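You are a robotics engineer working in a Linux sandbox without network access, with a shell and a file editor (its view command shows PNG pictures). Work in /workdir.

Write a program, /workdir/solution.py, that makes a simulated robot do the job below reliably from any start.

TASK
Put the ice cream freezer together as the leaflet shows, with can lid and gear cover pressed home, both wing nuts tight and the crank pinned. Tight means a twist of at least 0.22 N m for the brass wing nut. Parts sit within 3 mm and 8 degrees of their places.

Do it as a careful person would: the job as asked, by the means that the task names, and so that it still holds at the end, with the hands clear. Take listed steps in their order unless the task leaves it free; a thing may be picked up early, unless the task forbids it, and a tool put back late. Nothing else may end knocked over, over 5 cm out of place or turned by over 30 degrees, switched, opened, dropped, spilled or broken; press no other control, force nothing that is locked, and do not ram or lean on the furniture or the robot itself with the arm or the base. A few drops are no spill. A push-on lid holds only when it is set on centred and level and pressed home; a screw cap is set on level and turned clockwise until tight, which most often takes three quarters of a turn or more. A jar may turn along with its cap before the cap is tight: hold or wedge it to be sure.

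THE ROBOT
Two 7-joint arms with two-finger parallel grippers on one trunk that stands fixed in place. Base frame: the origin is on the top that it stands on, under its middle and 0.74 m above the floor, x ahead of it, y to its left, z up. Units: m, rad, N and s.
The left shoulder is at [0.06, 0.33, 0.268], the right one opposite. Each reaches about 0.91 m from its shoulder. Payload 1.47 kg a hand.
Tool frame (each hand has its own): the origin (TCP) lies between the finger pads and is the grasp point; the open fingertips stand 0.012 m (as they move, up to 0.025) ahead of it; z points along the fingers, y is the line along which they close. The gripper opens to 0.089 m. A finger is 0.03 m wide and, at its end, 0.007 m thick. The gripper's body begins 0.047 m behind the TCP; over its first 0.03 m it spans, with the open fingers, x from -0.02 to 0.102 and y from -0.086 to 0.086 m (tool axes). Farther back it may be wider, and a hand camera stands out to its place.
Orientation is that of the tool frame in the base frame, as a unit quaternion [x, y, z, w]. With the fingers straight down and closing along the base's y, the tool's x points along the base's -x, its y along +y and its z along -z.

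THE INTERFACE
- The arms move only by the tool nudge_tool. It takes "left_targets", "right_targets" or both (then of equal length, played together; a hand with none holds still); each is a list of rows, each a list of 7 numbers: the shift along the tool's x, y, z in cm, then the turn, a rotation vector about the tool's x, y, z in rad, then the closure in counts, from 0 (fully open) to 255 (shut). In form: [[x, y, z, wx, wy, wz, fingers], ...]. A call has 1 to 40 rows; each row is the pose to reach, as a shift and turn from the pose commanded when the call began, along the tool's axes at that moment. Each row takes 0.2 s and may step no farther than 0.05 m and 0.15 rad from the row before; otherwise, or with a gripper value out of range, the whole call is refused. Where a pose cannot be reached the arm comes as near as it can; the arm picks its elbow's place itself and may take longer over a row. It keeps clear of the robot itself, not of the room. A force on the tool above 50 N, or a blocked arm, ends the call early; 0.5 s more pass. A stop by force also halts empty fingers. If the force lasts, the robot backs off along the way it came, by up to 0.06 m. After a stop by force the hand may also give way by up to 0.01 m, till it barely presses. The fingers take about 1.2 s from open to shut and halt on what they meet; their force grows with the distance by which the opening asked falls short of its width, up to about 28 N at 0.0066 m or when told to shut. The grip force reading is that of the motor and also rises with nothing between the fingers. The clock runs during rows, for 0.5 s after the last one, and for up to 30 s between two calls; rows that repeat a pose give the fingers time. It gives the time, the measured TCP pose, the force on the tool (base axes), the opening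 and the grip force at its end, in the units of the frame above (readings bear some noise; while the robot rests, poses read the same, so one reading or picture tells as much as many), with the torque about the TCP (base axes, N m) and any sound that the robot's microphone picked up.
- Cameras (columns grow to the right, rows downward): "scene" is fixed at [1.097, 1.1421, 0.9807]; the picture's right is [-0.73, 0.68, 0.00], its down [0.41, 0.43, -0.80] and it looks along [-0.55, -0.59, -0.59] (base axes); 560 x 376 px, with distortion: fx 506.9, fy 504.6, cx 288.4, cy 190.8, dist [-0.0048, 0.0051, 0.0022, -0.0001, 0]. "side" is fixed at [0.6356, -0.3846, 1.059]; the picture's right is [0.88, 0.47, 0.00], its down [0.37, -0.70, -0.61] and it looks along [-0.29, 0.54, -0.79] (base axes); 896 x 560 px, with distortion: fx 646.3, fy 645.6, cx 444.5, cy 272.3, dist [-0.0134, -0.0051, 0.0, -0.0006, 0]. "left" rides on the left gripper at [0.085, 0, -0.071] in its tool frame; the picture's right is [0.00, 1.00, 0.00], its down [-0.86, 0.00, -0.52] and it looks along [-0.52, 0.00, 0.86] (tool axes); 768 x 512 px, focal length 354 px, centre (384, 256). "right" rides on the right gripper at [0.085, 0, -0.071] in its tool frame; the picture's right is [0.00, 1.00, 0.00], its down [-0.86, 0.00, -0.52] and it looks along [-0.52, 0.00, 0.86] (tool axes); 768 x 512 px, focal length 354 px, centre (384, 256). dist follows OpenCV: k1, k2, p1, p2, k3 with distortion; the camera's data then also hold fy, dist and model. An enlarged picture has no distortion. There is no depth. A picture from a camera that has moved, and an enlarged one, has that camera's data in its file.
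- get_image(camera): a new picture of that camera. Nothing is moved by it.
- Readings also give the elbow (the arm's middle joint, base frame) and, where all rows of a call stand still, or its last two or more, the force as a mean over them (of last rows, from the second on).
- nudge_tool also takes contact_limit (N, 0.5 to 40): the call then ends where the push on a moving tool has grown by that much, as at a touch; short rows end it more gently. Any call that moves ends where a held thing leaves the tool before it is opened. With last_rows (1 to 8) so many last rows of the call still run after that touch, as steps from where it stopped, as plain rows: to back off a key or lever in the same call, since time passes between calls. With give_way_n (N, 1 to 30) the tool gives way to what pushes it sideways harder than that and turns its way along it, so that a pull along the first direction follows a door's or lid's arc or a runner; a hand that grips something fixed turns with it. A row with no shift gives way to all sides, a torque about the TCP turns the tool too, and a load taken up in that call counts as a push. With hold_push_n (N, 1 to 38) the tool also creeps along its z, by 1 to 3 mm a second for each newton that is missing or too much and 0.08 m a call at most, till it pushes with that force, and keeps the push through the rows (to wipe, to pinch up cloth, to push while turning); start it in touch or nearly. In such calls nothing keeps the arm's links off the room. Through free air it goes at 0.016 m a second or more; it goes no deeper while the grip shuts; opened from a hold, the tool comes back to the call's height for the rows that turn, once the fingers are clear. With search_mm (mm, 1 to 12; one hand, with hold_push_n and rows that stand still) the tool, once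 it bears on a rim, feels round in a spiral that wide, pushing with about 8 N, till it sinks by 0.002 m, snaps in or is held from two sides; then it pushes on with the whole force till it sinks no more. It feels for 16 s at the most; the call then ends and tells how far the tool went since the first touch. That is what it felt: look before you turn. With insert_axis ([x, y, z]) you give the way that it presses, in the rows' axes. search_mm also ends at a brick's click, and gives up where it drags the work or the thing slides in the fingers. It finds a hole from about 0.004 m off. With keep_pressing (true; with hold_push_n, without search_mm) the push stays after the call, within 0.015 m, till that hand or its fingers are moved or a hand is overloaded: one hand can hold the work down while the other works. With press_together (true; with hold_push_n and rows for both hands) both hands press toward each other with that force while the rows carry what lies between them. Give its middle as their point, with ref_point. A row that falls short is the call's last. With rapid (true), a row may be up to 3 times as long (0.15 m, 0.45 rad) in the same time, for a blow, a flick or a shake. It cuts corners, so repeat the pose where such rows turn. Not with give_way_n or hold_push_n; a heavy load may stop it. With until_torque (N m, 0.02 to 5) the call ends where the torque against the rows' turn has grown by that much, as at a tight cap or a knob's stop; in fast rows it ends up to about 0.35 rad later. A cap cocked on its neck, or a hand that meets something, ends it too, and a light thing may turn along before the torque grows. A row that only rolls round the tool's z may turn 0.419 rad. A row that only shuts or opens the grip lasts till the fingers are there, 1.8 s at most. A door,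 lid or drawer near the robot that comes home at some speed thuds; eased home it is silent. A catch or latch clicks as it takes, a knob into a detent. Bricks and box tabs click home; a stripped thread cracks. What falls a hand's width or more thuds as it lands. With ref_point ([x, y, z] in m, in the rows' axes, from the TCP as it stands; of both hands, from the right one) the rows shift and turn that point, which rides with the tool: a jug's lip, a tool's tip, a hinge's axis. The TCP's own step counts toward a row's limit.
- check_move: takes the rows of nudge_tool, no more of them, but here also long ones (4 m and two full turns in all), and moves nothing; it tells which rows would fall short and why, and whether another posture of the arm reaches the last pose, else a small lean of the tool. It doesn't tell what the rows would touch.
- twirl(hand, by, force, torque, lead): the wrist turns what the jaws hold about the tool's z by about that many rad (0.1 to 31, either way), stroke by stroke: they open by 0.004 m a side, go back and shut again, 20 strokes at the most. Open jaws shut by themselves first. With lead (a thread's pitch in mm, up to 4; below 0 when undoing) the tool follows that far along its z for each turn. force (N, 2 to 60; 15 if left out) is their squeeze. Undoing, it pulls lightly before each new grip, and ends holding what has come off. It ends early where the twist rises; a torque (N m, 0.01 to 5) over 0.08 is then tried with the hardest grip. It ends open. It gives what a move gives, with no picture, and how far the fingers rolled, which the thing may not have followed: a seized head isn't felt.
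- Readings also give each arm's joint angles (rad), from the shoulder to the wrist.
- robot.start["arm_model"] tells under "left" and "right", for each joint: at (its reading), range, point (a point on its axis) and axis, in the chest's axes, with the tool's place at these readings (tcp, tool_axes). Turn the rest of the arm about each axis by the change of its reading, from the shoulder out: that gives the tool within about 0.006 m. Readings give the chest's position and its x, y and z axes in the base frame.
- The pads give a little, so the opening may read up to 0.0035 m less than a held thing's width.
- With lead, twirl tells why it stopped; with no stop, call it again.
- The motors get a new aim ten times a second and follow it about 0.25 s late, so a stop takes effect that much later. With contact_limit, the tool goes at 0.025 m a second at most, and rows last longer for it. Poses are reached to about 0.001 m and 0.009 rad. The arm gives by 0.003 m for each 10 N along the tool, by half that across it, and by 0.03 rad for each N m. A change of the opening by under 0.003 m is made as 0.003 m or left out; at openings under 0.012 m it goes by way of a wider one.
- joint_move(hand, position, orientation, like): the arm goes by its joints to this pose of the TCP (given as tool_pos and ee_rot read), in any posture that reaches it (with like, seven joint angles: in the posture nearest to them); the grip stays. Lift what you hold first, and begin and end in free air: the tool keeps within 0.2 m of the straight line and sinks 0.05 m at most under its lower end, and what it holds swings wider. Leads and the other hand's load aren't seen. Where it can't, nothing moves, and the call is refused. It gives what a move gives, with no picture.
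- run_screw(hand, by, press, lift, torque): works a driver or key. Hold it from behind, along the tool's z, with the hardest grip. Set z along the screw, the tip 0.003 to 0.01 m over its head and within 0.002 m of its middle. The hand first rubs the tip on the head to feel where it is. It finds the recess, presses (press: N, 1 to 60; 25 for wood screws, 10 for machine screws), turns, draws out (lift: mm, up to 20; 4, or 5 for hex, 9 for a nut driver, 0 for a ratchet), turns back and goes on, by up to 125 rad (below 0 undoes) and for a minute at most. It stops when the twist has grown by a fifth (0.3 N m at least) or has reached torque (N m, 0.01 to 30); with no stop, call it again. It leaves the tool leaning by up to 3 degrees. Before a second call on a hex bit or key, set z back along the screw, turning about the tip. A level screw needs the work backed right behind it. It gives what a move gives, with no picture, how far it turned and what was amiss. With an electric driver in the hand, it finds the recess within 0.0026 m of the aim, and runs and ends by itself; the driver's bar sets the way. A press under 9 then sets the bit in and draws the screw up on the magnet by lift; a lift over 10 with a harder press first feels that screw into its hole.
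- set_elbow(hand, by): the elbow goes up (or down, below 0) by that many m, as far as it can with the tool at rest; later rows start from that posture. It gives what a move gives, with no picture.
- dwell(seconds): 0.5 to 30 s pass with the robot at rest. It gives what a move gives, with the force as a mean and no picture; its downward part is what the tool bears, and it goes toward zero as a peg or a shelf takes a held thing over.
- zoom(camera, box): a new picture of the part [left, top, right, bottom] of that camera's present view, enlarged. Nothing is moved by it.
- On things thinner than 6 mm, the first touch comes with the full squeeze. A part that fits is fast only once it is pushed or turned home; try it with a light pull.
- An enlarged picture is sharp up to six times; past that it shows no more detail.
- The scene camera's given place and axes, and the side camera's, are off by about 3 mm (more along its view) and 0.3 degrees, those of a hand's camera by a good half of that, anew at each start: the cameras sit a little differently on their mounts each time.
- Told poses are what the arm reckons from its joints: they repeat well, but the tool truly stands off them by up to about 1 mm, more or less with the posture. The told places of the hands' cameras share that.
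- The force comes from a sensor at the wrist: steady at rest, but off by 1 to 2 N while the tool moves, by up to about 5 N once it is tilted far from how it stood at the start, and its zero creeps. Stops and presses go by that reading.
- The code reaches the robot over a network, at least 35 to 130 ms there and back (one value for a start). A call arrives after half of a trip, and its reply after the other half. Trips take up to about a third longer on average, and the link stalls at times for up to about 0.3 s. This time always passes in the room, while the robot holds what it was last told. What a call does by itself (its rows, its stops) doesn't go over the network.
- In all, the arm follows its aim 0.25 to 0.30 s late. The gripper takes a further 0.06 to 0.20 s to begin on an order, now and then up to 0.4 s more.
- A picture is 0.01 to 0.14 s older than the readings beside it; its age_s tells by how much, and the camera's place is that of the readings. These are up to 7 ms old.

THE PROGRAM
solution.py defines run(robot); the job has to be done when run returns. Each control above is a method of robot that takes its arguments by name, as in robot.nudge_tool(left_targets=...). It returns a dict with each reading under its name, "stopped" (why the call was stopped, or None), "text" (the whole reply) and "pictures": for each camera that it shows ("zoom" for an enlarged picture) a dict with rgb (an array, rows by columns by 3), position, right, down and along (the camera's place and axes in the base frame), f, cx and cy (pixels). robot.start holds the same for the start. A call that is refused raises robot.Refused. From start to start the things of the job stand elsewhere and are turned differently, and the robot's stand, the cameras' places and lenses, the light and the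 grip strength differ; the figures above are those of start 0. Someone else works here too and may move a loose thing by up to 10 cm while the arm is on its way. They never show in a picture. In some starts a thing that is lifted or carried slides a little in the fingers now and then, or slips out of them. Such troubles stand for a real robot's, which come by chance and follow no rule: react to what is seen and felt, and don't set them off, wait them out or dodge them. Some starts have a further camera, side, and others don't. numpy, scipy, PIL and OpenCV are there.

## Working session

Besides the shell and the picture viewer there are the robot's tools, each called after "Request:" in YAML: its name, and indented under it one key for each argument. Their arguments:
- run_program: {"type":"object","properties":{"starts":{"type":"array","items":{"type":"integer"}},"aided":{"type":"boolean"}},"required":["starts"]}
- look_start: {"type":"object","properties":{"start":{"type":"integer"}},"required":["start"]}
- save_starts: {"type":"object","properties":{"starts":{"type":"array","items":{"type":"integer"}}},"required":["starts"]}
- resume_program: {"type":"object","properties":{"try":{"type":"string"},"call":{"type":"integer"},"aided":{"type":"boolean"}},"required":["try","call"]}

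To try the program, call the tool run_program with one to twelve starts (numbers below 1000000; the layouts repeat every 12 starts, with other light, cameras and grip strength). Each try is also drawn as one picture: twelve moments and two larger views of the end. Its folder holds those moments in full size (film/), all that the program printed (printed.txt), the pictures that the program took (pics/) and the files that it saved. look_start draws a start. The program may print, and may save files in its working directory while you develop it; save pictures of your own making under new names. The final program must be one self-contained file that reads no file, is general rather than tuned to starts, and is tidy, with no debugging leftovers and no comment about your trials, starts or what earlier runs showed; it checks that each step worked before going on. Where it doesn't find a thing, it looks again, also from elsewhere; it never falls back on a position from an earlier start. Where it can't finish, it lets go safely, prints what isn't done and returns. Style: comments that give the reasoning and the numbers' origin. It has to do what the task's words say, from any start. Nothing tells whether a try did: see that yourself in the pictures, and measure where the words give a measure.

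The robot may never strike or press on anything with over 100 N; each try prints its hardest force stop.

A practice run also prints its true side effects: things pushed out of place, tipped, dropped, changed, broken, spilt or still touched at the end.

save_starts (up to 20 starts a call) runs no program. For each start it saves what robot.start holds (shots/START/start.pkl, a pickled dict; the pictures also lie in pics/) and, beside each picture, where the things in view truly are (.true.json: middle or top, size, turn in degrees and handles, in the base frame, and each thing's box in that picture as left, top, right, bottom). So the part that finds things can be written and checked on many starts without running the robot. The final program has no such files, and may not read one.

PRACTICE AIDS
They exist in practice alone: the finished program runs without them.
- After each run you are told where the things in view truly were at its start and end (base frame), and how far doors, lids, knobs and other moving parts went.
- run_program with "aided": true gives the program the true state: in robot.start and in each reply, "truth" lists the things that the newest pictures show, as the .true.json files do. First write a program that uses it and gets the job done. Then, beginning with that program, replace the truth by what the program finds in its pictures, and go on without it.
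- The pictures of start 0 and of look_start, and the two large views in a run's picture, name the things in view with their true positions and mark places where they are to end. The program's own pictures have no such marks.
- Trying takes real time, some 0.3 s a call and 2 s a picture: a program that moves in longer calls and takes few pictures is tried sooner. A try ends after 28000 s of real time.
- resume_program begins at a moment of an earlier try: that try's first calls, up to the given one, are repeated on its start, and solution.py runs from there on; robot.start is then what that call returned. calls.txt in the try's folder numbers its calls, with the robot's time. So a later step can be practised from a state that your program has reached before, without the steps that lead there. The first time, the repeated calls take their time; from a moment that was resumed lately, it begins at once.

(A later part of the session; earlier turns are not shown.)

```bash
cd /workdir && ls && wc -l src/*.py && cat go.sh && cat lg.sh && cat sum.sh && ls runs | tail -15
```

```text
__pycache__
build.py
dev
go.sh
last.sh
lg.sh
pics
res.sh
runs
shots
solution.py
src
start0
sum.sh
   200 src/a_geom.py
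    52 src/b_shapes.py
   209 src/c_vision.py
   165 src/c_wsearch.py
   297 src/d_arm.py
   185 src/e_hand.py
   179 src/f_parts.py
   149 src/g_plan.py
   356 src/h_job.py
   210 src/i_work.py
   241 src/j_fit.py
  2243 total
#!/bin/bash
# go.sh dev/x.py [ck]
cd /workdir; python3 build.py dev/layouts.py dev/common.py dev/trace.py "$@" && python3 -m py_compile solution.py
#!/bin/bash
# lg.sh run_start from-regex [exclude] [lines] [width]
grep -v " travel \|JOINTS" /workdir/runs/$1/log.txt | sed -n "/$2/,\$p" | grep -vE "${3:-^$}" | sed -E 's/ the force on the tool changed by as much as was asked.*/ contact/; s/stopped in row ([0-9]+) \([a-z]+ hand\)/stop\1/; s/ M \[([^]]*) +([-0-9.]+) *\]/ Mz \2/; s/\{.contact_limit.: ([0-9.]+)\}/cl\1/; s/ +/ /g; s/\[ /[/g; s/ \]/]/g' | head -${4:-60} | cut -c1-${5:-170}
#!/bin/bash
for d in /workdir/runs/$1*; do echo "=== $d"; grep -E "${2:-RESULT|SHORT|PLAN|PRINT|JOINTS|REFUSED|heard|left the tool}" $d/log.txt | sed -E 's/F \[.*\] w=/w=/' | cut -c1-${3:-170}; tail -n 1 $d/log.txt | cut -c1-120; done
031_start45
031_start46
031_start47
032_start46
033_start46
034_start48
034_start49
034_start50
034_start51
034_start52
034_start53
034_start54
034_start55
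034_start56
034_start57
```

```bash
cd /workdir && cat src/f_parts.py
```

```text
# ---------------------------------------------------------------------------
# How each part rests, how it may be held and where it belongs
# ---------------------------------------------------------------------------

def pointing(yaw, lean=0.0):
    """Fingers down, the camera on the side that yaw points to; lean swings the hand to that side."""
    return turn(EZ * yaw) @ turn(EY * lean) @ turn(EX * math.pi)


def at(x=0, y=0, z=0, about=EZ, by=0):
    """A pose from mm and degrees."""
    return move(x * MM, y * MM, z * MM) @ turn(about * by * DEG)


def turns(count):
    return [at(by=360 * k / count) for k in range(count)]


def lowest(name, T):
    """The height of a thing's lowest point at the pose T."""
    return apply(T, SHAPES[name].corners)[:, 2].min()


def proof(name):
    """The quality from which a fit is believed. Right ones reach 0.5 to 0.9, but wood stands out less on the table."""
    return .32 if name in ('tub', 'dasher') else .41


def resting(name, *poses):
    """The poses, each lowered onto the table."""
    return [move(z=-lowest(name, T)) @ T for T in poses]


def tipped(name, *angles):
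    """Rests of a round part with its axis so many degrees off upright and its x side up."""
    return resting(name, *(at(about=EY, by=-angle) for angle in angles))


def perches(name, level):
    """Poses of a part on something uneven at that height: each of its rests, and for a long part also aslant."""
    middle = SHAPES[name].middle
    slants = (0, -.25, .25, -.5, .5, -.8, .8) if name == 'dasher' else (0,)
    return [displaced(T, np.r_[level * EZ, slant * EY], apply(T, middle)) for T in PARTS[name].rests for slant in slants]


@dataclass(eq=False)
class Grip:
    pose: np.ndarray                # of the tool, in the part's frame
    width: float                    # of the part between the fingers
    spare: float                    # how much wider they open to take it
    final: bool                     # whether it can be fitted like this
    cost: float


def grips(point, yaw, leans, width, reach=0, shift=0, spare=16, final=False, cost=0.0):
    """Grips on point (a pose) from above, leaning toward yaw, with the camera on either side.

    The fingertips pass the point by reach, and their middle line passes it shift to the side (mm).
    """
    slide = move(shift * MM, 0, reach * MM - fingertip(width * MM))
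    return [Grip(point @ pointing(yaw * DEG, lean * DEG) @ slide @ roll, width * MM, spare * MM, final, cost)
            for lean in leans for roll in turns(2)]


def cornered(point, yaw, leans, width, depth, **more):
    """Leaning grips on something low: the lowest corner of the 30 mm wide pads lies depth under the point."""
    return [grip for lean in leans for grip in grips(point, yaw, [lean], width, depth * math.cos(lean * DEG),
                                                     depth * math.sin(lean * DEG) - 15 * np.sign(lean), **more)]


def hub(floor, width):
    """Grips on an upright round part, down to floor: straight to fit it, leaning to fetch it from a tight spot."""
    return (grips(at(z=floor), 0, [0], width, final=True)[:1]
            + cornered(at(z=floor + 7), 0, [25, 50], width, 7, cost=.5))


@dataclass
class Part:
    rests: list                     # poses in which it lies still on the table
    twins: list                     # turns that leave it as it is
    grips: list
    base: str = None                # the thing that it is fitted to
    seats: list = None              # where it may end, in the frame of that thing
    way_in: np.ndarray = None       # from its seat back to where it is clear of the others
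    entry: float = None             # how far before its seat it has to be in line
    marks: list = None              # groups of points on the base to aim by, one picture each
    threaded: bool = False          # whether it has to find the dasher's shaft first
    slack: float = .002             # how far short of its seat a light push may leave it
    rights: float = 0.0             # from what tilt (degrees) it safely falls back on its foot


def anyhow(x, y, z):
    """A seat in which the part may be turned any way."""
    return [at(x, y, z) @ T for T in turns(12)]


def circle(x, y, z, radius):
    return np.array([(at(x, y, z) @ T @ at(radius))[:3, 3] for T in turns(8)])


def stud(x):
    return np.r_[circle(x, 0, 220, 6), circle(x, 0, 211, 12)]


def nut(x):
    """It is turned by its hub, and stood up by its wing tips. It lies level, or with one or both wings on the table."""
    sides = [at(about=EX, by=90) @ at(by=tilt) for tilt in (0, -17, 17)] + [at(about=EX, by=119)]
    hands = grips(at(z=2.5), 0, [0], 18, final=True)[:1] + cornered(at(z=8), 0, [30], 18, 5.5, cost=.5)
    for side, depth in zip(sides, (7.5, 7.5, 7.5, 4.2)):
        hands += grips(at(z=17) @ inv(side), -90, [0], 47.5, depth, 6, spare=12)
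        hands += cornered(at(z=15.5) @ inv(side), -90, [70, 62], 47.5, max(depth, 4.9), spare=12)
        hands += cornered(at(z=17) @ inv(side), -90, [25, -25, -60], 47.5, depth, spare=12, cost=.5)
    return Part(UPRIGHT + resting('nut', *sides), turns(2), hands, 'tub', anyhow(x, 0, 209.7), .03 * EZ, .0097,
                [stud(x)], slack=.012, rights=28)


RIM = .19               # the height of the tub's rim
TIGHT = .31             # N m: the 0.22 that are asked for, and what the reading may be off by
WINGS_CLEAR = .056      # the opening at which the fingers pass round a nut's wings
PRESSED, NUTS = ('lid', 'cover'), ('nut 1', 'nut 2')
UPRIGHT = [at()]
ROUND = turns(12)
HANDLE = at(0, 48, -80, EX, -90)
STUDS, CAN_RIM, HOUSING = [stud(-106), stud(106)], [circle(0, 0, 156, 48)], [circle(0, 0, 33, 30)]
SHAFT_END = circle(0, 0, 206, 6)
SQUARE = [np.r_[circle(0, 127, 27, 9), circle(0, 112, 33, 9)]]
PARTS = {
    'tub': Part(UPRIGHT, [at()], [grip for yaw in (45, 67.5, 112.5, 135, 225, 247.5, 270, 292.5, 315)
                                  for grip in grips(at(by=yaw - 90) @ at(0, 87, 170, EX, -4), 0, [0], 10.5, spare=24)]),
    # The can is wider than the jaws open, so it is taken by its wall, or lying by a chord over its axis.
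    'can': Part(tipped('can', 0, 90), ROUND, grips(at(0, 45.3, 132), 0, [0], 5.5, spare=20, final=True)
                + grips(at(0, 45.3, 140), 0, [-20, 20], 5.5, 8, spare=20, cost=1)
                + grips(at(z=72), 0, [90], 87.4, -20, spare=1.4, cost=3),
                'tub', anyhow(0, 0, 24), .205 * EZ, .18, STUDS),
    # The dasher is fitted by its shaft, with its blades in the camera's view, and shifted on the table by two of
    # its blades. The more the shaft runs across the pads, the less it swings between them.
    'dasher': Part(resting('dasher', at(about=EY, by=90) @ at(by=45)), turns(4),
                   [grips(at(z=184), 45, [lean], 8.5, 12, spare=20, final=True, cost=cost)[0]
                    for lean, cost in ((35, 5), (46, 1), (56, 0), (66, .5))]
                   + grips(at(z=85), 45, [65, 90, 115], 63.2, -12),
                   'can', anyhow(0, 0, 4), .21 * EZ, .151, CAN_RIM),
    'lid': Part(UPRIGHT, ROUND, hub(14, 28), 'can', anyhow(0, 0, 146), .09 * EZ, .064, CAN_RIM, True, .005),
    # The frame weighs 4 N, with its middle 23 mm toward the tube. It would swing in a grip on the round housing.
    'frame': Part(UPRIGHT, [at()], grips(at(0, 46, 12.5), 90, [0], 21.6, spare=8, final=True)
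                  + grips(at(0, 46, 17.5), 90, [20], 21.6, spare=8, final=True, cost=2)
                  + [grip for x in (-47, 47) for grip in grips(at(x, 0, 1.5), 0, [0], 25.8, spare=12, final=True, cost=3)],
                  'tub', [at(z=200)], .06 * EZ, .034, STUDS, True),
    'nut 1': nut(-106),
    'nut 2': nut(106),
    # Only the thin first 11 mm of the fingers fit into the housing beside the gear's hub.
    # Gear and cover lie on rim and hub when they have fallen over, and are then taken across the rim.
    'gear': Part(tipped('gear', 0, 122), ROUND, hub(17.5, 20)[:1] + hub(8.5, 20)[1:] + grips(at(z=3), 0, [85, 105, 123], 45.2, 5),
                 'frame', anyhow(0, 0, 10), .05 * EZ, .024, HOUSING, True, rights=50),
    'cover': Part(tipped('cover', 0, 138), ROUND, hub(19.5, 16.5) + grips(at(z=10), 0, [95, 115, 135], 60.2, 5),
                  'frame', anyhow(0, 0, 26), .03 * EZ, .006, HOUSING, slack=.003, rights=50),
    # The crank is stood up by its handle, so that its hub can then be taken by the sides. It is shifted by its arm.
    'crank': Part(resting('crank', at(about=EX, by=84.8), *(at(about=EY, by=87.5 * side) @ at(by=3 * side) for side in (1, -1))),
                  [at()], grips(at(), 90, [65], 23.7, 1, -3, final=True) + grips(at(), 90, [45], 23.7, -1, -4, final=True, cost=.5)
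                  + [grip for yaw in (0, 180) for lean, reach, shift in ((45, 4, 6), (65, 4, 2), (90, 9, 0))
                     for grip in grips(HANDLE, yaw, [lean], 23, reach, shift)]
                  + [grip for side in (90, -90) for grip in cornered(at(0, 2.4, -42, EY, side), 0, [0, -30, 30], 6.6, 8)],
                  'frame', [at(0, 109.5, 20.3)], .052 * EY, .0355, SQUARE),
    # The fingertips have to stay above the crank's hub, 6 mm over the shaft. A pin that has
    # fallen over is hard to stand up again, so it is then fitted in the grip that takes it up.
    'pin': Part(tipped('pin', 0, 86), ROUND, grips(at(z=30.5), 0, [0], 12.2, final=True)[:1]
                + cornered(at(z=35), 0, [22, 45], 12.2, 6, final=True, cost=1)
                + cornered(at(0, 0, 35, EY, 90), 180, [60, 48], 12.2, 4.8, final=True, cost=2)
                + cornered(at(0, 0, 31, EY, 90), 180, [0, -30], 12.2, 4.8),
                'frame', anyhow(0, 126.6, 4.2), .04 * EZ, .0221, SQUARE, slack=.004),
}
ORDER = [name for name in PARTS if name != 'tub']
PARTS['leaflet'], PARTS['block'] = Part(UPRIGHT, [at()], []), Part(UPRIGHT, turns(4), [])

# The order of the search, large things first so that they can be masked, and the least score
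# of each: some two thirds of what it scores in plain view, and more than other things reach.
LEAST = {'tub': 1, 'can': 1.4, 'leaflet': 1, 'frame': 1.1, 'lid': 1.3, 'dasher': .85, 'crank': 1.1,
         'cover': 1.2, 'gear': 1.15, 'nut 1': .65, 'nut 2': .65, 'pin': .55, 'block': 1.45}
```

```bash
cd /workdir && cat src/g_plan.py src/h_job.py
```

```text
# ---------------------------------------------------------------------------
# Planning: which hand takes a part how, and where it changes its grip
# ---------------------------------------------------------------------------

BACK = .07          # from this far behind a grip the camera has it in the middle of its picture

# One arm's visit to a pose of the part: from posture, the tool goes straight to tool.
Visit = namedtuple('Visit', 'cost arm grip posture tool')


def best(visits):
    return min(filter(None, visits), key=lambda visit: visit.cost, default=None)


def cheapest(ways):
    return min(ways, key=FIRST, default=None)


class Planner:
    """Plans the moves of one part among the things as they stand now."""

    def __init__(self, job, name):
        self.job, self.name = job, name
        self.part, self.shape = PARTS[name], SHAPES[name]
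        self.rooms = {arm: arm.room([name], parked=True) for arm in job.arms}
        self.known = {}

    def _visit(self, arm, grip, tool, spare, way_in, picking, least=.0005, stroke=0.0):
        """The empty hand comes or goes along its own z, the full one along way_in, at least least off all things."""
        room = self.rooms[arm]
        empty = [tool @ move(z=-BACK), tool]
        full = [tool, move(*way_in) @ tool]
        turning = [tool @ turn(EZ * stroke * share) for share in (0, .5, 1)] if stroke else [tool]
        shut = room.holding(grip.width)
        if shut.hand_gap([tool], -.001)[0] < 0:
            return None
        # The table's height is known better than any thing's place, hence 0.012 m to its credit.
        wide = room.holding(grip.width + spare)
        gap = min(wide.hand_gap(line(empty, .012, 1) + line(turning, 1, .3), -.012).min(),
                  shut.hand_gap(line(full, .012, 1), -.012).min())
        if gap < least:
            return None
        poses = empty + full[1:] if picking else full[::-1] + turning[1:] + [turning[-1] @ move(z=-.05)]
        found = wide.postures(poses, arm.joints)
        if found is None:
            return None
        # What has gone wrong before is tried again only for want of anything else.
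        failures = sum(arm is other and norm(rotvec(inv(tool) @ T)) < .3 and norm(tool[:3, 3] - T[:3, 3]) < .03
                       for other, T in self.job.failures)
        return Visit(found[0] + grip.cost + 3 * max(1 - gap / .012, 0) ** 2 + 10 * failures, arm, grip, found[1], tool)

    def take(self, arm, grip, T):
        way_out = self.job.way_out(self.name, T)
        return best(self._visit(arm, grip, T @ twin @ grip.pose, grip.spare, way_out, True) for twin in self.part.twins)

    def _eased(self, T, grip):
        """The tool's pose for letting go of the part at T. With a flat hand, one that rights itself is left tilted."""
        tool = T @ grip.pose
        lean = math.acos(np.clip(-tool[2, 2], -1, 1))
        if T[2, 2] < .99 or lean < 55 * DEG:
            return tool
        away = unit(tool[:3, 2] * (1, 1, 0))
        corners = apply(T, self.shape.corners)
        foot = ((corners[corners[:, 2] < .001] - T[:3, 3]) @ away).max()
        tilt = min(self.part.rights * DEG, lean - 40 * DEG)
        return displaced(tool, np.r_[0, 0, 0, tilt * np.cross(EZ, away)], T[:3, 3] + foot * away)

    def lay(self, arm, grip, T):
        """Setting the part down on the table at T."""
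        room = self.rooms[arm].holding(grip.width, self.shape, inv(grip.pose))
        tools = [self._eased(T @ twin, grip) for twin in self.part.twins[::6 if self.part.twins is ROUND else 1]]
        return best(self._visit(arm, grip, tool, grip.spare, .04 * EZ, False, least=.008)
                    for tool in tools if room.hand_gap([tool], -1)[0] > .008)

    def seat(self, arm, grip):
        """Fitting the part."""
        base = self.job.places[self.part.base]
        stroke = math.pi if self.name in NUTS else 0.0
        return best(self._visit(arm, grip, base @ T @ grip.pose, .003, base[:3, :3] @ self.part.way_in, False, stroke=stroke)
                    for T in self.part.seats)

    def _once(self, method, *arguments):
        key = method, *(x.tobytes() if isinstance(x, np.ndarray) else x for x in arguments)
            self.known[key] = method(*arguments)

    def stops(self, T):
        """Poses on the table at which the part may wait for a new grip: where it lay, at T, then on open spots."""
        here = apply(T, self.shape.middle) * (1, 1, 0)
        poses = [yaw @ move(*-apply(rest, self.shape.middle) * (1, 1, 0)) @ rest for yaw in turns(12) for rest in self.part.rests]
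        poses.sort(key=lambda pose: norm(rotvec(pose @ inv(T))))
        return [move(*spot) @ pose for spot in [here] + self.job.spots(self.name, here) for pose in poses]

    def hops(self, T, count):
        """The cheapest way found from T to the seat in count hops: (cost, first take, its end), or None."""
        pairs = [(arm, grip) for arm in self.job.arms for grip in self.part.grips]
        if count > 1:
            return self.relay(list(filter(None, (self._once(self.take, *pair, T) for pair in pairs))), count)
        ends = filter(None, (self._once(self.seat, arm, grip) for arm, grip in pairs if grip.final))
        both = [(self._once(self.take, end.arm, end.grip, T), end) for end in ends]
        return cheapest((take.cost + end.cost, take, None) for take, end in both if take)

    def relay(self, takes, count):
        """The same for a way that begins with one of the takes and ends its first hop on the table."""
        ways, takes = [], sorted(takes, key=lambda take: take.cost)[:8]
        for stop in self.waiting if takes else ():
            for take in takes:
                end = self._once(self.lay, take.arm, take.grip, stop)
                rest = end and self._once(self.hops, stop, count - 1)
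                if rest:
                    # The grips that cannot fit the part are the least secure, so their ways should be short.
                    far = norm(end.tool[:3, 3] - take.tool[:3, 3]) + .15 * norm(rotvec(inv(end.tool) @ take.tool))
                    ways.append((take.cost + end.cost + rest[0] + 6 * far, take, stop))
                if end:
                    break
            if len(ways) >= (8 if count == self.depth else 2):
                break
        return cheapest(ways)

    def plan(self):
        """The first hop of a good way: its cost, how to take the part, and where to set it down (None: its seat)."""
        T, ways = self.job.places[self.name], []
        self.waiting = self.stops(T)
        if any(self._once(self.seat, arm, grip) for arm in self.job.arms for grip in self.part.grips if grip.final):
            for self.depth in (1, 2, 3):
                ways += filter(None, [self.hops(T, self.depth)])
                if ways and cheapest(ways)[0] < 5 * self.depth + 6:
                    break
        return cheapest(ways)

    def put_by(self, arm, grip):
        """Where to set down the part that arm holds in this grip: best where it can go on from, else anywhere."""
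        self.waiting = self.stops(arm.source)
        for self.depth in (2, 3):
            way = self.relay([Visit(0, arm, grip, arm.joints, arm.pose)], self.depth)
            if way:
                return way[2]
        # Failing that it is let go leaning, with the hand as much more upright as it takes.
        for share in (0, .25, .5, .75, 1):
            for stop in self.waiting:
                fingers = (stop @ grip.pose)[:3, 2]
                spin = share * math.acos(np.clip(-fingers[2], -1, 1)) * unit(np.cross(EZ, fingers))
                T = resting(self.name, displaced(stop, np.r_[0, 0, 0, spin], apply(stop, self.shape.middle)))[0]
                if self.lay(arm, grip, T):
                    return T
        raise Trouble(f'the {self.name} cannot be set down as it is held')


# ---------------------------------------------------------------------------
# The job
# ---------------------------------------------------------------------------

# Points on the table and camera places from which each hand sees its half of the reachable table.
LOOKOUTS = {'right': [((.33, -.1), (.4, -.17, .55)), ((.15, .1), (.24, .05, .55)), ((.38, .2), (.45, .15, .58))],
            'left': [((.45, .42), (.45, .42, .52)), ((.22, .62), (.28, .64, .5))]}


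class Job:
    def __init__(self, robot):
        self.robot, self.state = robot, robot.start
        self.moved = False                  # whether the last call moved an arm
        self.snaps = 0                      # how many push fits were heard to go home
        self.places = {}                    # the poses of the things
        self.lost = {}                      # the last poses of things that have to be looked for
        self.assembly = ['tub']             # the tub and what is fitted to it
        self.failures = []                  # arms with the tool poses at which something went wrong
        self.ahead = None                   # the level direction away from the wall
        self.wall = [(EX, -.14)]            # until it is known, nothing low goes far behind the feet
        self.table = None
        self.arms = self.left, self.right = Arm(self, 'left'), Arm(self, 'right')
        self.left.other, self.right.other = self.right, self.left

    def call(self, name, **arguments):
        try:
            reply = getattr(self.robot, name)(**arguments)
        except self.robot.Refused as refusal:
            raise Trouble(f'the robot refuses a call: {refusal}') from None
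        if 'left_tool_pos' in reply:
            self.state = reply
        self.moved = name in ('joint_move', 'nudge_tool')
        self.snaps += any(row.startswith('heard') and 'snap' in row for row in reply['text'].splitlines())
        return reply

    # -- what is known of the scene ----------------------------------------

    def note(self, name, T):
        """Note a thing's pose. What is fitted together moves along, level."""
        if name in self.assembly and name in self.places:
            before = self.places[name]
            step = np.r_[T[:3, 3] - before[:3, 3], rotvec(T @ inv(before)) * EZ]
            for other in self.assembly:
                self.places[other] = displaced(self.places[other], step, before[:3, 3])
        # A round part that has fallen over is reckoned with its x side up, as its grips are.
        if PARTS[name].twins is ROUND and abs(T[2, 2]) < .9:
            T = T @ turn(EZ * math.atan2(T[2, 1], T[2, 0]))
        self.places[name] = T

    def take_stock(self):
        """Work out from the things' places where there is table, and where the wall may be."""
        if self.ahead is None:              # the tub is set out square to the table
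            self.ahead = unit(self.places['tub'][:3, 0] * (1, 1, 0))
        feet = [arm.chain.foot for arm in self.arms]
        self.table = Delaunay(np.array([T[:3, 3] for T in self.places.values()] + feet)[:, :2])
        # The wall is behind both the leaflet's stand and the arms' feet.
        backs = [self.ahead @ foot - .07 for foot in feet]
        if 'leaflet' in self.places:
            backs.append((apply(self.places['leaflet'], [(-.193, y, 0) for y in (-.21, .21)]) @ self.ahead).min())
        self.wall = [(self.ahead, min(backs))]

    def spots(self, name, near, count=5):
        """Open spots on the table, in easy reach."""
        grid = np.mgrid[-.2:.9:.02, -.6:.9:.02, 0:1].reshape(3, -1).T
        grid = grid[self.table.find_simplex(grid[:, :2]) >= 0]
        things = np.concatenate([apply(T, SHAPES[other].cloud()[0][::5]) for other, T in self.places.items()
                                 if other != name] + [TRUNK[:5, :3]]) * (1, 1, 0)
        free = cKDTree(things).query(grid)[0] - SHAPES[name].radius
        reach = np.min([norm(grid - arm.chain.foot) for arm in self.arms], 0)
        merit = np.minimum(free, .1) - .5 * np.clip(np.abs(reach - .38) - .08, 0, 1) - .12 * norm(grid - near)
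        merit[(free < .02) | (reach < .2)] = -9
        spots = []
        while len(spots) < count and merit.max() > -9:
            spots.append(grid[merit.argmax()])
            merit[norm(grid - spots[-1]) < .12] = -9
        return spots

    def off_seat(self, name, T):
        """How far a part at T is before its seat along its way in, how far beside that way, and how far askew."""
        part = PARTS[name]
        T, middle = inv(self.places[part.base]) @ T, SHAPES[name].middle
        off, way = apply(T, middle) - apply(part.seats[0], middle), unit(part.way_in)
        askew = norm(rotvec(T)) if len(part.seats) == 1 else math.acos(np.clip(T[2, 2], -1, 1))
        return off @ way, norm(np.cross(off, way)), askew

    def seated(self, name):
        """Whether a part sits in its place. Fully in, it has a mm of play; the rest is for the measure's errors."""
        short, beside, askew = self.off_seat(name, self.places[name])
        return abs(short) < .0025 and beside < .0035 and askew < 6 * DEG

    def way_out(self, name, T):
        """The shift that frees a part at T: up from the table, or back out of its seat."""
        part = PARTS[name]
        if part.base in self.places:
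            short, beside, _ = self.off_seat(name, T)
            if beside < .02 and -.01 < short < norm(part.way_in):
                return self.places[part.base][:3, :3] @ (part.way_in - short * unit(part.way_in))
        return .04 * EZ

    def choose_rests(self, swing=0.0):
        """Waiting postures: upper arm upright, hand high on the arm's own side.

        The shoulders bulge on one side. The left one's bulge points off the tub; swing turns them further.
        """
        for arm in self.arms:
            mirror = arm.chain.mirror
            out = heading(self.ahead) - mirror * 60 * DEG if arm is self.left else -30 * DEG
            shoulder = heading(self.places['tub'][:3, 3] - arm.chain.foot) - 10 * DEG if arm is self.left else out
            for angle in (shoulder, shoulder + swing):
                rest = np.array([mirror * angle, -.15, mirror * (out - angle), 1.6, 0, 1.5, 0])
                if angle == shoulder or (abs(rest[2]) < 2.9 and arm.room().arm_gap(rest[None])[0] > .005):
                    arm.rest = rest

    def park(self, arm):
        if np.abs(arm.joints - arm.rest).max() > .15:
            arm.travel(arm.rest)

    # -- finding things ----------------------------------------------------

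    def fixed_views(self):
        """Enlarged quarters of the fixed cameras' pictures; unlike the whole ones they are undistorted."""
        views = []
        for camera in sorted(set(self.robot.start['pictures']) - {'left', 'right'}):
            height, width = self.robot.start['pictures'][camera]['rgb'].shape[:2]
            for u, v in ((0, 0), (.45, 0), (0, .45), (.45, .45)):
                window = [int(x) for x in (u * width, v * height, (u + .55) * width, (v + .55) * height)]
                view = View(self.call('zoom', camera=camera, box=window)['pictures']['zoom'])
                # From over a metre away, 3 mm and 0.3 degrees put things some 8 mm off.
                view.robot, view.trust = np.r_[TRUNK, self.left.body(), self.right.body()], .2
                views.append(view)
        return views

    def face(self, arm, point, eye):
        """Bring the hand's camera to eye, looking at point; returns whether the arm can get there."""
        along = unit(np.subtract(point, eye))
        camera = move(*eye) @ turn(np.cross(-EZ, along) / np.sinc(math.acos(-along[2]) / math.pi)) @ turn(EX * math.pi)
        room = arm.room() if arm.held else arm.room().holding(OPEN)
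        tools = [camera @ roll @ inv(arm.mount) for roll in turns(8)]
        found = [room.postures([tool], arm.joints) for tool in tools if room.hand_gap([tool])[0] > .03]
        for _, posture, _ in sorted(filter(None, found), key=FIRST)[:2]:
            if arm.room().route(arm.joints, posture):
                arm.travel(posture)
                if not arm.held and arm.width < OPEN - .003:
                    arm.jaws(OPEN)
                return True
        return False

    def look_round(self, arm):
        return [arm.picture() for point, eye in LOOKOUTS[arm.side] if self.face(arm, (*point, 0), eye)]

    def candidates(self, name, views, low=(-.2, -.6), high=(.9, .9), level=0.0, doubt=1.0):
        """Where the views show a thing that rests at the height level, the likeliest pose first.

        With a doubt under 1, finds pass that only a closer look can settle.
        """
        shape, part = SHAPES[name], PARTS[name]
        own = (self.assembly if name in self.assembly else [name]) + [arm.held for arm in self.arms]
        things = [(SHAPES[other], T) for other, T in self.places.items() if other not in own]
        taken = [apply(T, other.middle) for other, T in things if other.radius < .07] + [9 * EZ]
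        rests = [move(z=self.places[name][2, 3])] if name in self.assembly[1:] else part.rests
        shift, rated, unmasked = max(shape.radius / 22, .004), [], views
        views, spread = [view.among(things) for view in views], (shift, shift, .001, .01, .01, .08)
        if level:                           # what has fallen onto the tub lies on rims and brackets of several heights
            rests, spread = perches(name, level), (shift, shift, .007, .12, .12, .08)
        for score, T in search(shape, rests, part.twins, unmasked if level else views, low, high):
            if score > doubt * LEAST[name] and norm(apply(T, shape.middle) - taken).min() > .02:
                some = clearest(shape, T, views, 3)
                T, quality = fit(shape, T, some, spread, count=120)
                paint = max(painted(shape, T, some), painted(shape, T, views))      # glare may bleach the nearest
                if some and quality.mean() > .25 and (paint > .45 * doubt or name == 'block'):
                    rated.append((score / 2 + quality.mean() + paint, T))
        poses = [T for _, T in sorted(rated, key=FIRST, reverse=True)]
        if name == 'tub':                   # only its pad tells its two ways round apart
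            poses = [max((T @ twin for twin in turns(2)), key=lambda T: painted(Shape(('steel', PAD)), T, views)) for T in poses]
        return poses

    def detect(self, name, views, *area, **options):
        """Search the views for a thing and note its place; returns whether it was found."""
        for T in self.candidates(name, views, *area, **options):
            self.note(name, T)
            return True
        return False

    def survey(self):
        """Find the things, and draw the tub away from the left arm before that arm stirs."""
        for arm in self.arms:
            arm.calibrate()
        views = self.fixed_views() + [arm.picture() for arm in self.arms] + self.look_round(self.right)
        for name in LEAST:
            self.detect(name, views)
        if 'tub' not in self.places:
            self.find('tub')
        self.take_stock()
        views = [view.among([(SHAPES['tub'], self.places['tub'])]) for view in views]
        self.make_room()
        self.choose_rests()
        self.park(self.right)
        views += self.look_round(self.left)
        # With all views the search is made afresh; a first find stays only if its place is left over.
        first, self.places = self.places, {'tub': self.places['tub']}
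        for name in list(LEAST)[1:]:
            self.detect(name, views)
        for name, T in first.items():
            if name not in self.places and all(norm(T[:3, 3] - U[:3, 3]) > .025 for U in self.places.values()):
                self.places[name] = T
        self.lost = {name: None for name in ORDER if name not in self.places}
        self.take_stock()

    def find(self, name):
        """Look for a thing in its seat if it was over that, round its last place, then all over the table."""
        last = self.lost.get(name)
        near = last is not None and (self.find_in_seat(name, last) or self.find_near(name, last))
        if not near and not self.find_anywhere(name):
            raise Gone(f'the {name} is not to be seen')
        self.lost.pop(name, None)

    def by_distance(self, point):
        return sorted(self.arms, key=lambda arm: norm(arm.pose[:3, 3] - point))

    def over_tub(self, T):
        """Whether something at T is where it may touch the tub's top or fall onto it."""
        return T[2, 3] > .02 and norm(T[:2, 3] - self.places['tub'][:2, 3]) < .2

    def find_in_seat(self, name, last):
        part = PARTS[name]
        if name in self.assembly:
            return self.examine(name, [last])
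        if part.base not in self.assembly or not self.over_tub(last):
            return False
        seats = part.seats[:max(len(part.seats) // len(part.twins), 1)]
        return self.examine(name, [self.places[part.base] @ move(*unit(part.way_in) * short) @ T
                                   for T in seats for short in (0, min(part.entry, .008))])

    def find_near(self, name, last):
        """Look from more and more sides; what is moved by a hand or falls mostly stays within 0.2 m."""
        middle, views = apply(last, SHAPES[name].middle) * (1, 1, 0), []
        levels = [0, RIM] if name not in self.assembly and self.over_tub(last) else [0]
        height = .36 + (RIM if name in self.assembly else SHAPES[name].middle[2] + levels[-1] / 2)
        for arm in self.by_distance(middle):
            self.park(arm.other)
            for side in (0, -EX, -EY, EX, EY):
                if self.face(arm, middle, middle + .13 * side + height * EZ):
                    views.append(arm.picture())
                    for level in levels if len(views) > 1 else ():
                        found = self.candidates(name, views[-3:], middle - .2, middle + .2, level)
                        if found and self.examine(name, found[:1]):
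                            return True
        return False

    def find_anywhere(self, name):
        views = self.fixed_views()
        for arm in self.arms:
            self.park(arm.other)
            views += self.look_round(arm)
        tried = []
        for T in self.candidates(name, views, doubt=.7):
            if len(tried) < 4 and all(norm(T[:3, 3] - U[:3, 3]) > SHAPES[name].radius for U in tried):
                if self.examine(name, [T]):
                    return True
                tried.append(T)
        return False

    def close_views(self, name, T):
        """An arm and its two close views of a thing at T, from different sides."""
        shape = SHAPES[name]
        middle = apply(T, shape.middle)
        open_side = heading(middle - self.places.get('tub', T)[:3, 3])
        for arm in self.by_distance(middle):
            self.park(arm.other)
            views = []
            for side in (30, -30, 90, -90, 150, -150):
                eye = middle + (.17 + 1.2 * shape.radius) * unit(.45 * turn(EZ * (open_side + side * DEG))[:3, 0] + EZ)
                if len(views) < 2 and self.face(arm, middle, eye):
                    views.append(self.snap(arm, apply(T, shape.corners), .025))
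            if views:
                break
        return arm, views

    def examine(self, name, guesses):
        """Look closely whether a thing lies as one of the guesses has it, and note how; returns whether it does."""
        arm, views = self.close_views(name, guesses[0])
        if views and name not in self.assembly and abs(lowest(name, guesses[0])) < .003:
            middle = apply(guesses[0], SHAPES[name].middle)
            guesses = guesses + self.candidates(name, [view for view, _ in views], middle - .025, middle + .025)[:1]
        T, quality = max((self.refine(arm, name, T, views, .003) for T in guesses), key=lambda found: found[1])
        if quality > max(proof(name), .4):
            self.note(name, T)
        return quality > max(proof(name), .4)

    # -- making room -------------------------------------------------------

    def make_room(self):
        """Slide the tub by its rim to where both studs can be worked on."""
        arm, goal = self.right, self.tub_move()
        for _ in range(3):
            now = self.places['tub']
            if np.allclose(now, goal):
                return
            planner = Planner(self, 'tub')
            both = [(planner.take(arm, grip, now), planner.take(arm, grip, goal)) for grip in planner.part.grips]
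            visit = best(a._replace(cost=a.cost + b.cost) for a, b in both if a and b)
            if visit is None:
                return
            try:
                self.fetch('tub', visit)
                arm.glide(goal @ inv(arm.hold), step=.004, spin=.03, contact_limit=25)
                self.release(arm, visit.grip.spare)
                self.locate(arm, 'tub', .005)
                return
            except Trouble as trouble:
                self.recover(trouble)
                if 'tub' in self.lost:
                    self.find('tub')
                if norm(self.places['tub'][:3, 3] - now[:3, 3]) > .05:      # then it was not the robot's doing
                    goal = self.tub_move()

    def tub_move(self):
        """Where the tub should stand so that the shoulders and a turning hand clear its studs.

        The shoulder's bulge sweeps 0.135 m round the foot at a wing nut's height, and the wings
        add 0.024 m. The move stays within the 0.05 m and 30 degrees that count as in place.
        """
        tub, feet = self.places['tub'], np.array([arm.chain.foot for arm in self.arms])
        others = {name: apply(T, SHAPES[name].cloud()[0]) for name, T in self.places.items() if name != 'tub'}
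        points = np.concatenate([*others.values(), [9 * EX]])
        # The tub's wall widens by 1 in 15 from a radius of 0.083 m.
        walls = .083 + points[:, 2] / 15
        handles = np.array([apply(T, PARTS[name].grips[0].pose[:3, 3] if name == 'dasher' else SHAPES[name].middle)
                            for name, T in self.places.items() if name in ORDER] + [9 * EX])

        def rate(step, spin):
            T = move(*step) @ tub @ turn(EZ * spin)
            gaps = [(norm((points - tub[:3, 3] - share * step)[:, :2]) - walls).min() for share in (0, .5, 1)]
            ends = apply(T, [(-.106, 0, 0), (.106, 0, 0), (0, .14, 0)])
            tight = np.clip((.168, .168, .19) - norm(ends[:, None] - feet).min(1), 0, 1).sum()
            crowded = np.clip(.17 - norm((handles - T[:3, 3])[:, :2]), 0, 1)
            effort = .05 * norm(step) + .01 * abs(spin) + .008 * bool(norm(step) or spin)
            return tight + 6 * crowded @ crowded + effort + (min(gaps) < min(.008, gaps[0])), T

        rated = [rate(size * T[:3, 0], spin * DEG) for size in (0, .015, .03, .042) for T in turns(18 if size else 1)
                 for spin in (0, -12, 12, -24, 24)]
        goals = [T for cost, T in sorted(rated, key=FIRST)[:30] if cost < 1]
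        return next((T for T in goals if self.nuts_in_reach(T)), goals[0])

    def nuts_in_reach(self, tub):
        """Whether a hand could turn each of the nuts, were the tub at that pose."""
        trial = copy.copy(self)
        trial.places = {name: T for name, T in self.places.items() if name not in ORDER}
        trial.places.update(tub=tub, frame=tub @ PARTS['frame'].seats[0])
        trial.arms = trial.left, trial.right = copy.copy(self.left), copy.copy(self.right)
        for arm, other in zip(trial.arms, trial.arms[::-1]):
            arm.job, arm.other = trial, other
        trial.choose_rests()
        return all(any(Planner(trial, name).seat(arm, PARTS[name].grips[0]) for arm in trial.arms) for name in NUTS)
```

```bash
cd /workdir && cat src/i_work.py
```

```text
    # -- measuring ---------------------------------------------------------

    def measure(self, arm, name, guess, views, spread, **options):
        """Fit a standing thing's shape to views (each with the tool's pose); returns its pose and the fit's quality."""
        T, quality = fit(SHAPES[name], guess, [view.among(arm.things(tool, name)) for view, tool in views], spread, **options)
        return T, quality.max(initial=0)

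    def snap(self, arm, points, rim=.006):
        """A view for measuring, with the tool's pose. After a move the arm settles by another half mm."""
        if self.moved:
            self.call('dwell', seconds=.5)
        return arm.picture(points, rim), arm.pose

    def refine(self, arm, name, guess, views, shift):
        """Measure a thing that may be off by shift; returns its pose and the fit's quality."""
        if abs(lowest(name, guess)) < .003:
            guess = resting(name, guess)[0]
        spin = 1e-4 if PARTS[name].twins is ROUND and guess[2, 2] > .9 else .06
        T, quality = self.measure(arm, name, guess, views, (shift, shift, .0007, .01, .01, spin))
        if quality < .6 and name not in self.assembly:      # it may have rocked over, or lean on something
            tilted, better = self.measure(arm, name, guess, views, (shift, shift, .003, .17, .17, 2 * spin))
            if better > quality + .12:
                return tilted, better
        return T, quality

    def locate(self, arm, name, shift=.003):
        """Measure a standing thing from where the hand is."""
        view = self.snap(arm, apply(self.places[name], SHAPES[name].corners), .003 + 3 * shift)
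        T, quality = self.refine(arm, name, self.places[name], [view], shift)
        if quality < proof(name):
            raise Lost(name)
        self.note(name, T)

    def inspect(self, arm):
        """Measure how the held part sits between the fingers; returns whether it could be made out."""
        name, shape, tool, pads = arm.held, SHAPES[arm.held], arm.pose, .01 * EZ
        # It can swing about the pads, and slide between them along its weight or against a push.
        y = tool[:3, 1]
        across = unit(np.cross(y, EZ + .01 * tool[:3, 2]))
        axes = np.c_[across, y, np.cross(across, y)]

        def rate(hold, view, slide, swing, doubt):
            spread = max(slide / 4, .0006), .0005, slide, .02, swing, .02
            T, quality = fit(shape, tool @ hold, [view.among(arm.things(tool, name))], spread,
                             axes=axes, pivot=apply(inv(hold), pads))
            return quality[0] - doubt, inv(tool) @ T

        # Most often it has hardly stirred; a slide or a swing has to earn belief by a better fit.
        view = arm.picture(apply(tool @ arm.hold, shape.corners))
        rated = [rate(arm.hold, view, .0006, .015, 0), rate(arm.hold, view, .004, .08, .06)]
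        if max(rated, key=FIRST)[0] < .42:
            view = arm.picture()
            for swung in sorted(np.arange(-1.6, 1.61, .16), key=abs):
                rated.append(rate(displaced(arm.hold, np.r_[0, 0, 0, swung * EY], pads), view, .004, .08, .1))
                if rated[-1][0] > .45:
                    break
            rated.append(rate(max(rated, key=FIRST)[1], view, .003, .05, .08))
        quality, hold = max(rated, key=FIRST)
        if quality > .25:
            arm.hold = hold
        return quality > .25

    def check_hold(self, arm):
        """Look at the held part, and give up the plan for it if it has swung or cannot be made out."""
        before = arm.hold
        if not self.inspect(arm) and arm.grip.final:
            arm.grip = replace(arm.grip, final=False)
            raise Trouble(f'the {arm.held} cannot be made out in the hand')
        if norm(rotvec(inv(before) @ arm.hold)) > 10 * DEG:
            raise Trouble(f'the {arm.held} has swung in the fingers')

    def vantages(self, arm, name, marks):
        """Two poses near the tool's from which the camera sees the marks well, and from different sides."""
        start, room = arm.aim, arm.room()
        points = np.concatenate(marks)
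        options = []
        for tilt in (0, -.5, .5):           # a hand that leans far has to be righted for the look
            if tilt and max(option[0] for option in options) > .15:
                break
            for shift in np.mgrid[-2:3, -2:3, 0:2].reshape(3, -1).T * .04:
                tool = move(*shift) @ start @ turn(EY * tilt)
                view = arm.view(tool)
                seen = view.sees(points, arm.things(tool, None))
                rays = points - view.eye
                options.append((np.mean(seen * np.minimum(.13 / norm(rays), 1)) - .3 * norm(shift), unit(rays), tool))
        chosen = []
        for _ in range(2):
            def merit(option):
                apart = norm(np.cross(option[1], chosen[0][1])).mean() if chosen else 1
                return option[0] * min(apart, .5)
            for option in sorted(options, key=merit, reverse=True)[:25]:
                way = [chosen[0][2] if chosen else start, option[2], start]
                if (room.hand_gap(line(way, .015, .1)).min() > min(.008, room.hand_gap([start])[0] - .002)
                        and room.postures([start] + way, arm.joints, arm.joints)):
                    chosen.append(option)
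                    break
            if not chosen:
                return [start]
        return [option[2] for option in chosen]

    def sight(self, arm, name, marks, more=()):
        """Measure a fitted thing round its marks with this arm, so that the arm's own errors cancel."""
        start = arm.aim
        groups = [apply(self.places[name], mark) for mark in marks] + list(more)
        views = []
        for tool in self.vantages(arm, name, groups):
            arm.glide(tool)
            views += [self.snap(arm, group) for group in groups if arm.view(tool).sees(group, arm.things(tool, None)).mean() > .2]
        arm.glide(start)
        spin = 1e-4 if PARTS[name].twins is ROUND else .02
        for shift in (.002, .006):
            T, quality = self.measure(arm, name, self.places[name], views, (shift, shift, .001, .003, .003, spin),
                                      pivot=np.concatenate(marks).mean(0))
            if quality > proof(name) or not views:   # out of this hand's view, it is taken as it was last seen
                self.note(name, T)
                return views
        raise Lost(name)

    # -- handling ----------------------------------------------------------

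    def fetch(self, name, visit):
        """Take a thing as the visit plans it, after two looks on the way down."""
        arm, grip = visit.arm, visit.grip
        relative = inv(self.places[name]) @ visit.tool
        self.failures.append((arm, visit.tool))             # until it has worked
        arm.jaws(grip.width + grip.spare)
        arm.travel(visit.posture)
        self.locate(arm, name, .005)
        tool, room = self.places[name] @ relative, arm.room([name])
        if (norm(np.cross(tool[:3, 1], visit.tool[:3, 1])) > .2 or room.hand_gap([tool], -.002)[0] < 0
                or not room.postures([arm.pose, tool], arm.joints, arm.joints)):
            raise Trouble(f'the {name} lies otherwise than was thought')
        arm.glide(tool @ move(z=-.035))
        self.locate(arm, name)
        tool = self.places[name] @ relative
        tool = move(z=max(.001 - Room.height(hand_balls(grip.width), tool), 0)) @ tool
        arm.glide(tool, step=.004, contact_limit=6)
        if norm(arm.pose[:3, 3] - tool[:3, 3]) > .003:
            raise Trouble(f'the fingers meet something beside the {name}')
        arm.jaws(0)
        if not -.0045 < arm.width - grip.width < .003:
            arm.jaws(grip.width + grip.spare)
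            raise Trouble(f'the fingers miss the {name}')
        arm.held, arm.hold, arm.grip, arm.source = name, inv(arm.pose) @ self.places[name], grip, self.places[name]
        self.failures.pop()

    def lift(self, arm):
        arm.glide(move(*self.way_out(arm.held, arm.source)) @ arm.aim, step=.01)
        self.inspect(arm)
        if arm.held == 'dasher' and arm.grip.final:
            self.upend(arm)

    def upend(self, arm):
        """Stand the dasher on end over the place where it lay, so that it hangs from the fingers on its way."""
        T, room = arm.aim @ arm.hold, arm.room()
        toward, floor = -unit(T[:3, 2] * (1, 1, 0)), lowest('dasher', T)
        for shift in (.09, 0, .18):         # from the hand staying over its place to the foot doing so
            way = [displaced(T, np.r_[shift * (1 - math.cos(angle)) * toward, angle * np.cross(EZ, toward)], arm.aim[:3, 3])
                   for angle in np.linspace(0, math.acos(T[2, 2]), 13)]
            tools = [move(z=floor - lowest('dasher', U)) @ U @ inv(arm.hold) for U in way]
            if room.hand_gap(tools).min() > .008 and room.postures(tools, arm.joints, arm.joints):
                arm.glide(*tools[1:], spin=.08)
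                return

    def release(self, arm, spare):
        """Open the fingers by spare and draw them back."""
        self.places[arm.held], arm.held = arm.pose @ arm.hold, None
        arm.jaws(arm.grip.width + spare)
        arm.glide(arm.aim @ move(z=-.02), step=.005)
        arm.glide(arm.aim @ move(z=.02 - BACK))

    def as_held(self, arm):
        return Grip(inv(arm.hold), arm.grip.width, arm.grip.spare, arm.grip.final, 0)

    def lay(self, arm, stop=None):
        """Set the held part down on the table, at the pose stop if it can be done as it is held."""
        name, grip = arm.held, self.as_held(arm)
        planner = Planner(self, name)
        if stop is None or not planner.lay(arm, grip, stop):
            stop = planner.put_by(arm, grip)
        visit = planner.lay(arm, grip, stop)
        goal = visit.tool @ arm.hold
        self.failures.append((arm, visit.tool))             # until it has worked
        arm.travel(visit.posture)
        self.failures.pop()
        self.check_hold(arm)
        tool = goal @ inv(arm.hold)
        if not arm.glide(move(z=.006) @ tool, step=.005, contact_limit=8)['stopped']:
            arm.glide(move(z=-.003) @ tool, step=.001, contact_limit=3)
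        self.release(arm, grip.spare)
        self.places[name] = stop
        self.locate(arm, name)

    def recover(self, trouble):
        """After a trouble, mark what is lost, and draw the hands back from whatever they are near."""
        print(f'{trouble}; trying again')
        if isinstance(trouble, Lost):
            if trouble.name not in self.assembly:
                self.lost[trouble.name] = self.places.pop(trouble.name)
            if trouble.name in self.assembly or self.over_tub(self.lost[trouble.name]):
                top = 'frame' if 'frame' in self.assembly else 'tub'        # the frame hides much of the tub
                self.lost = {top: self.places[top], **self.lost}
        for arm in self.arms:
            back = [arm.pose, arm.pose @ move(z=-.05)]
            room = arm.room()
            if arm.held and room.hand_gap(back[:1])[0] < .008:
                arm.glide(move(*self.way_out(arm.held, arm.pose @ arm.hold)) @ arm.pose, step=.004, contact_limit=15)
            elif not arm.held and room.hand_gap(back[:1])[0] < .04 and room.hand_gap(back[1:])[0] > 0:
                arm.glide(back[1], step=.01, contact_limit=15)
```

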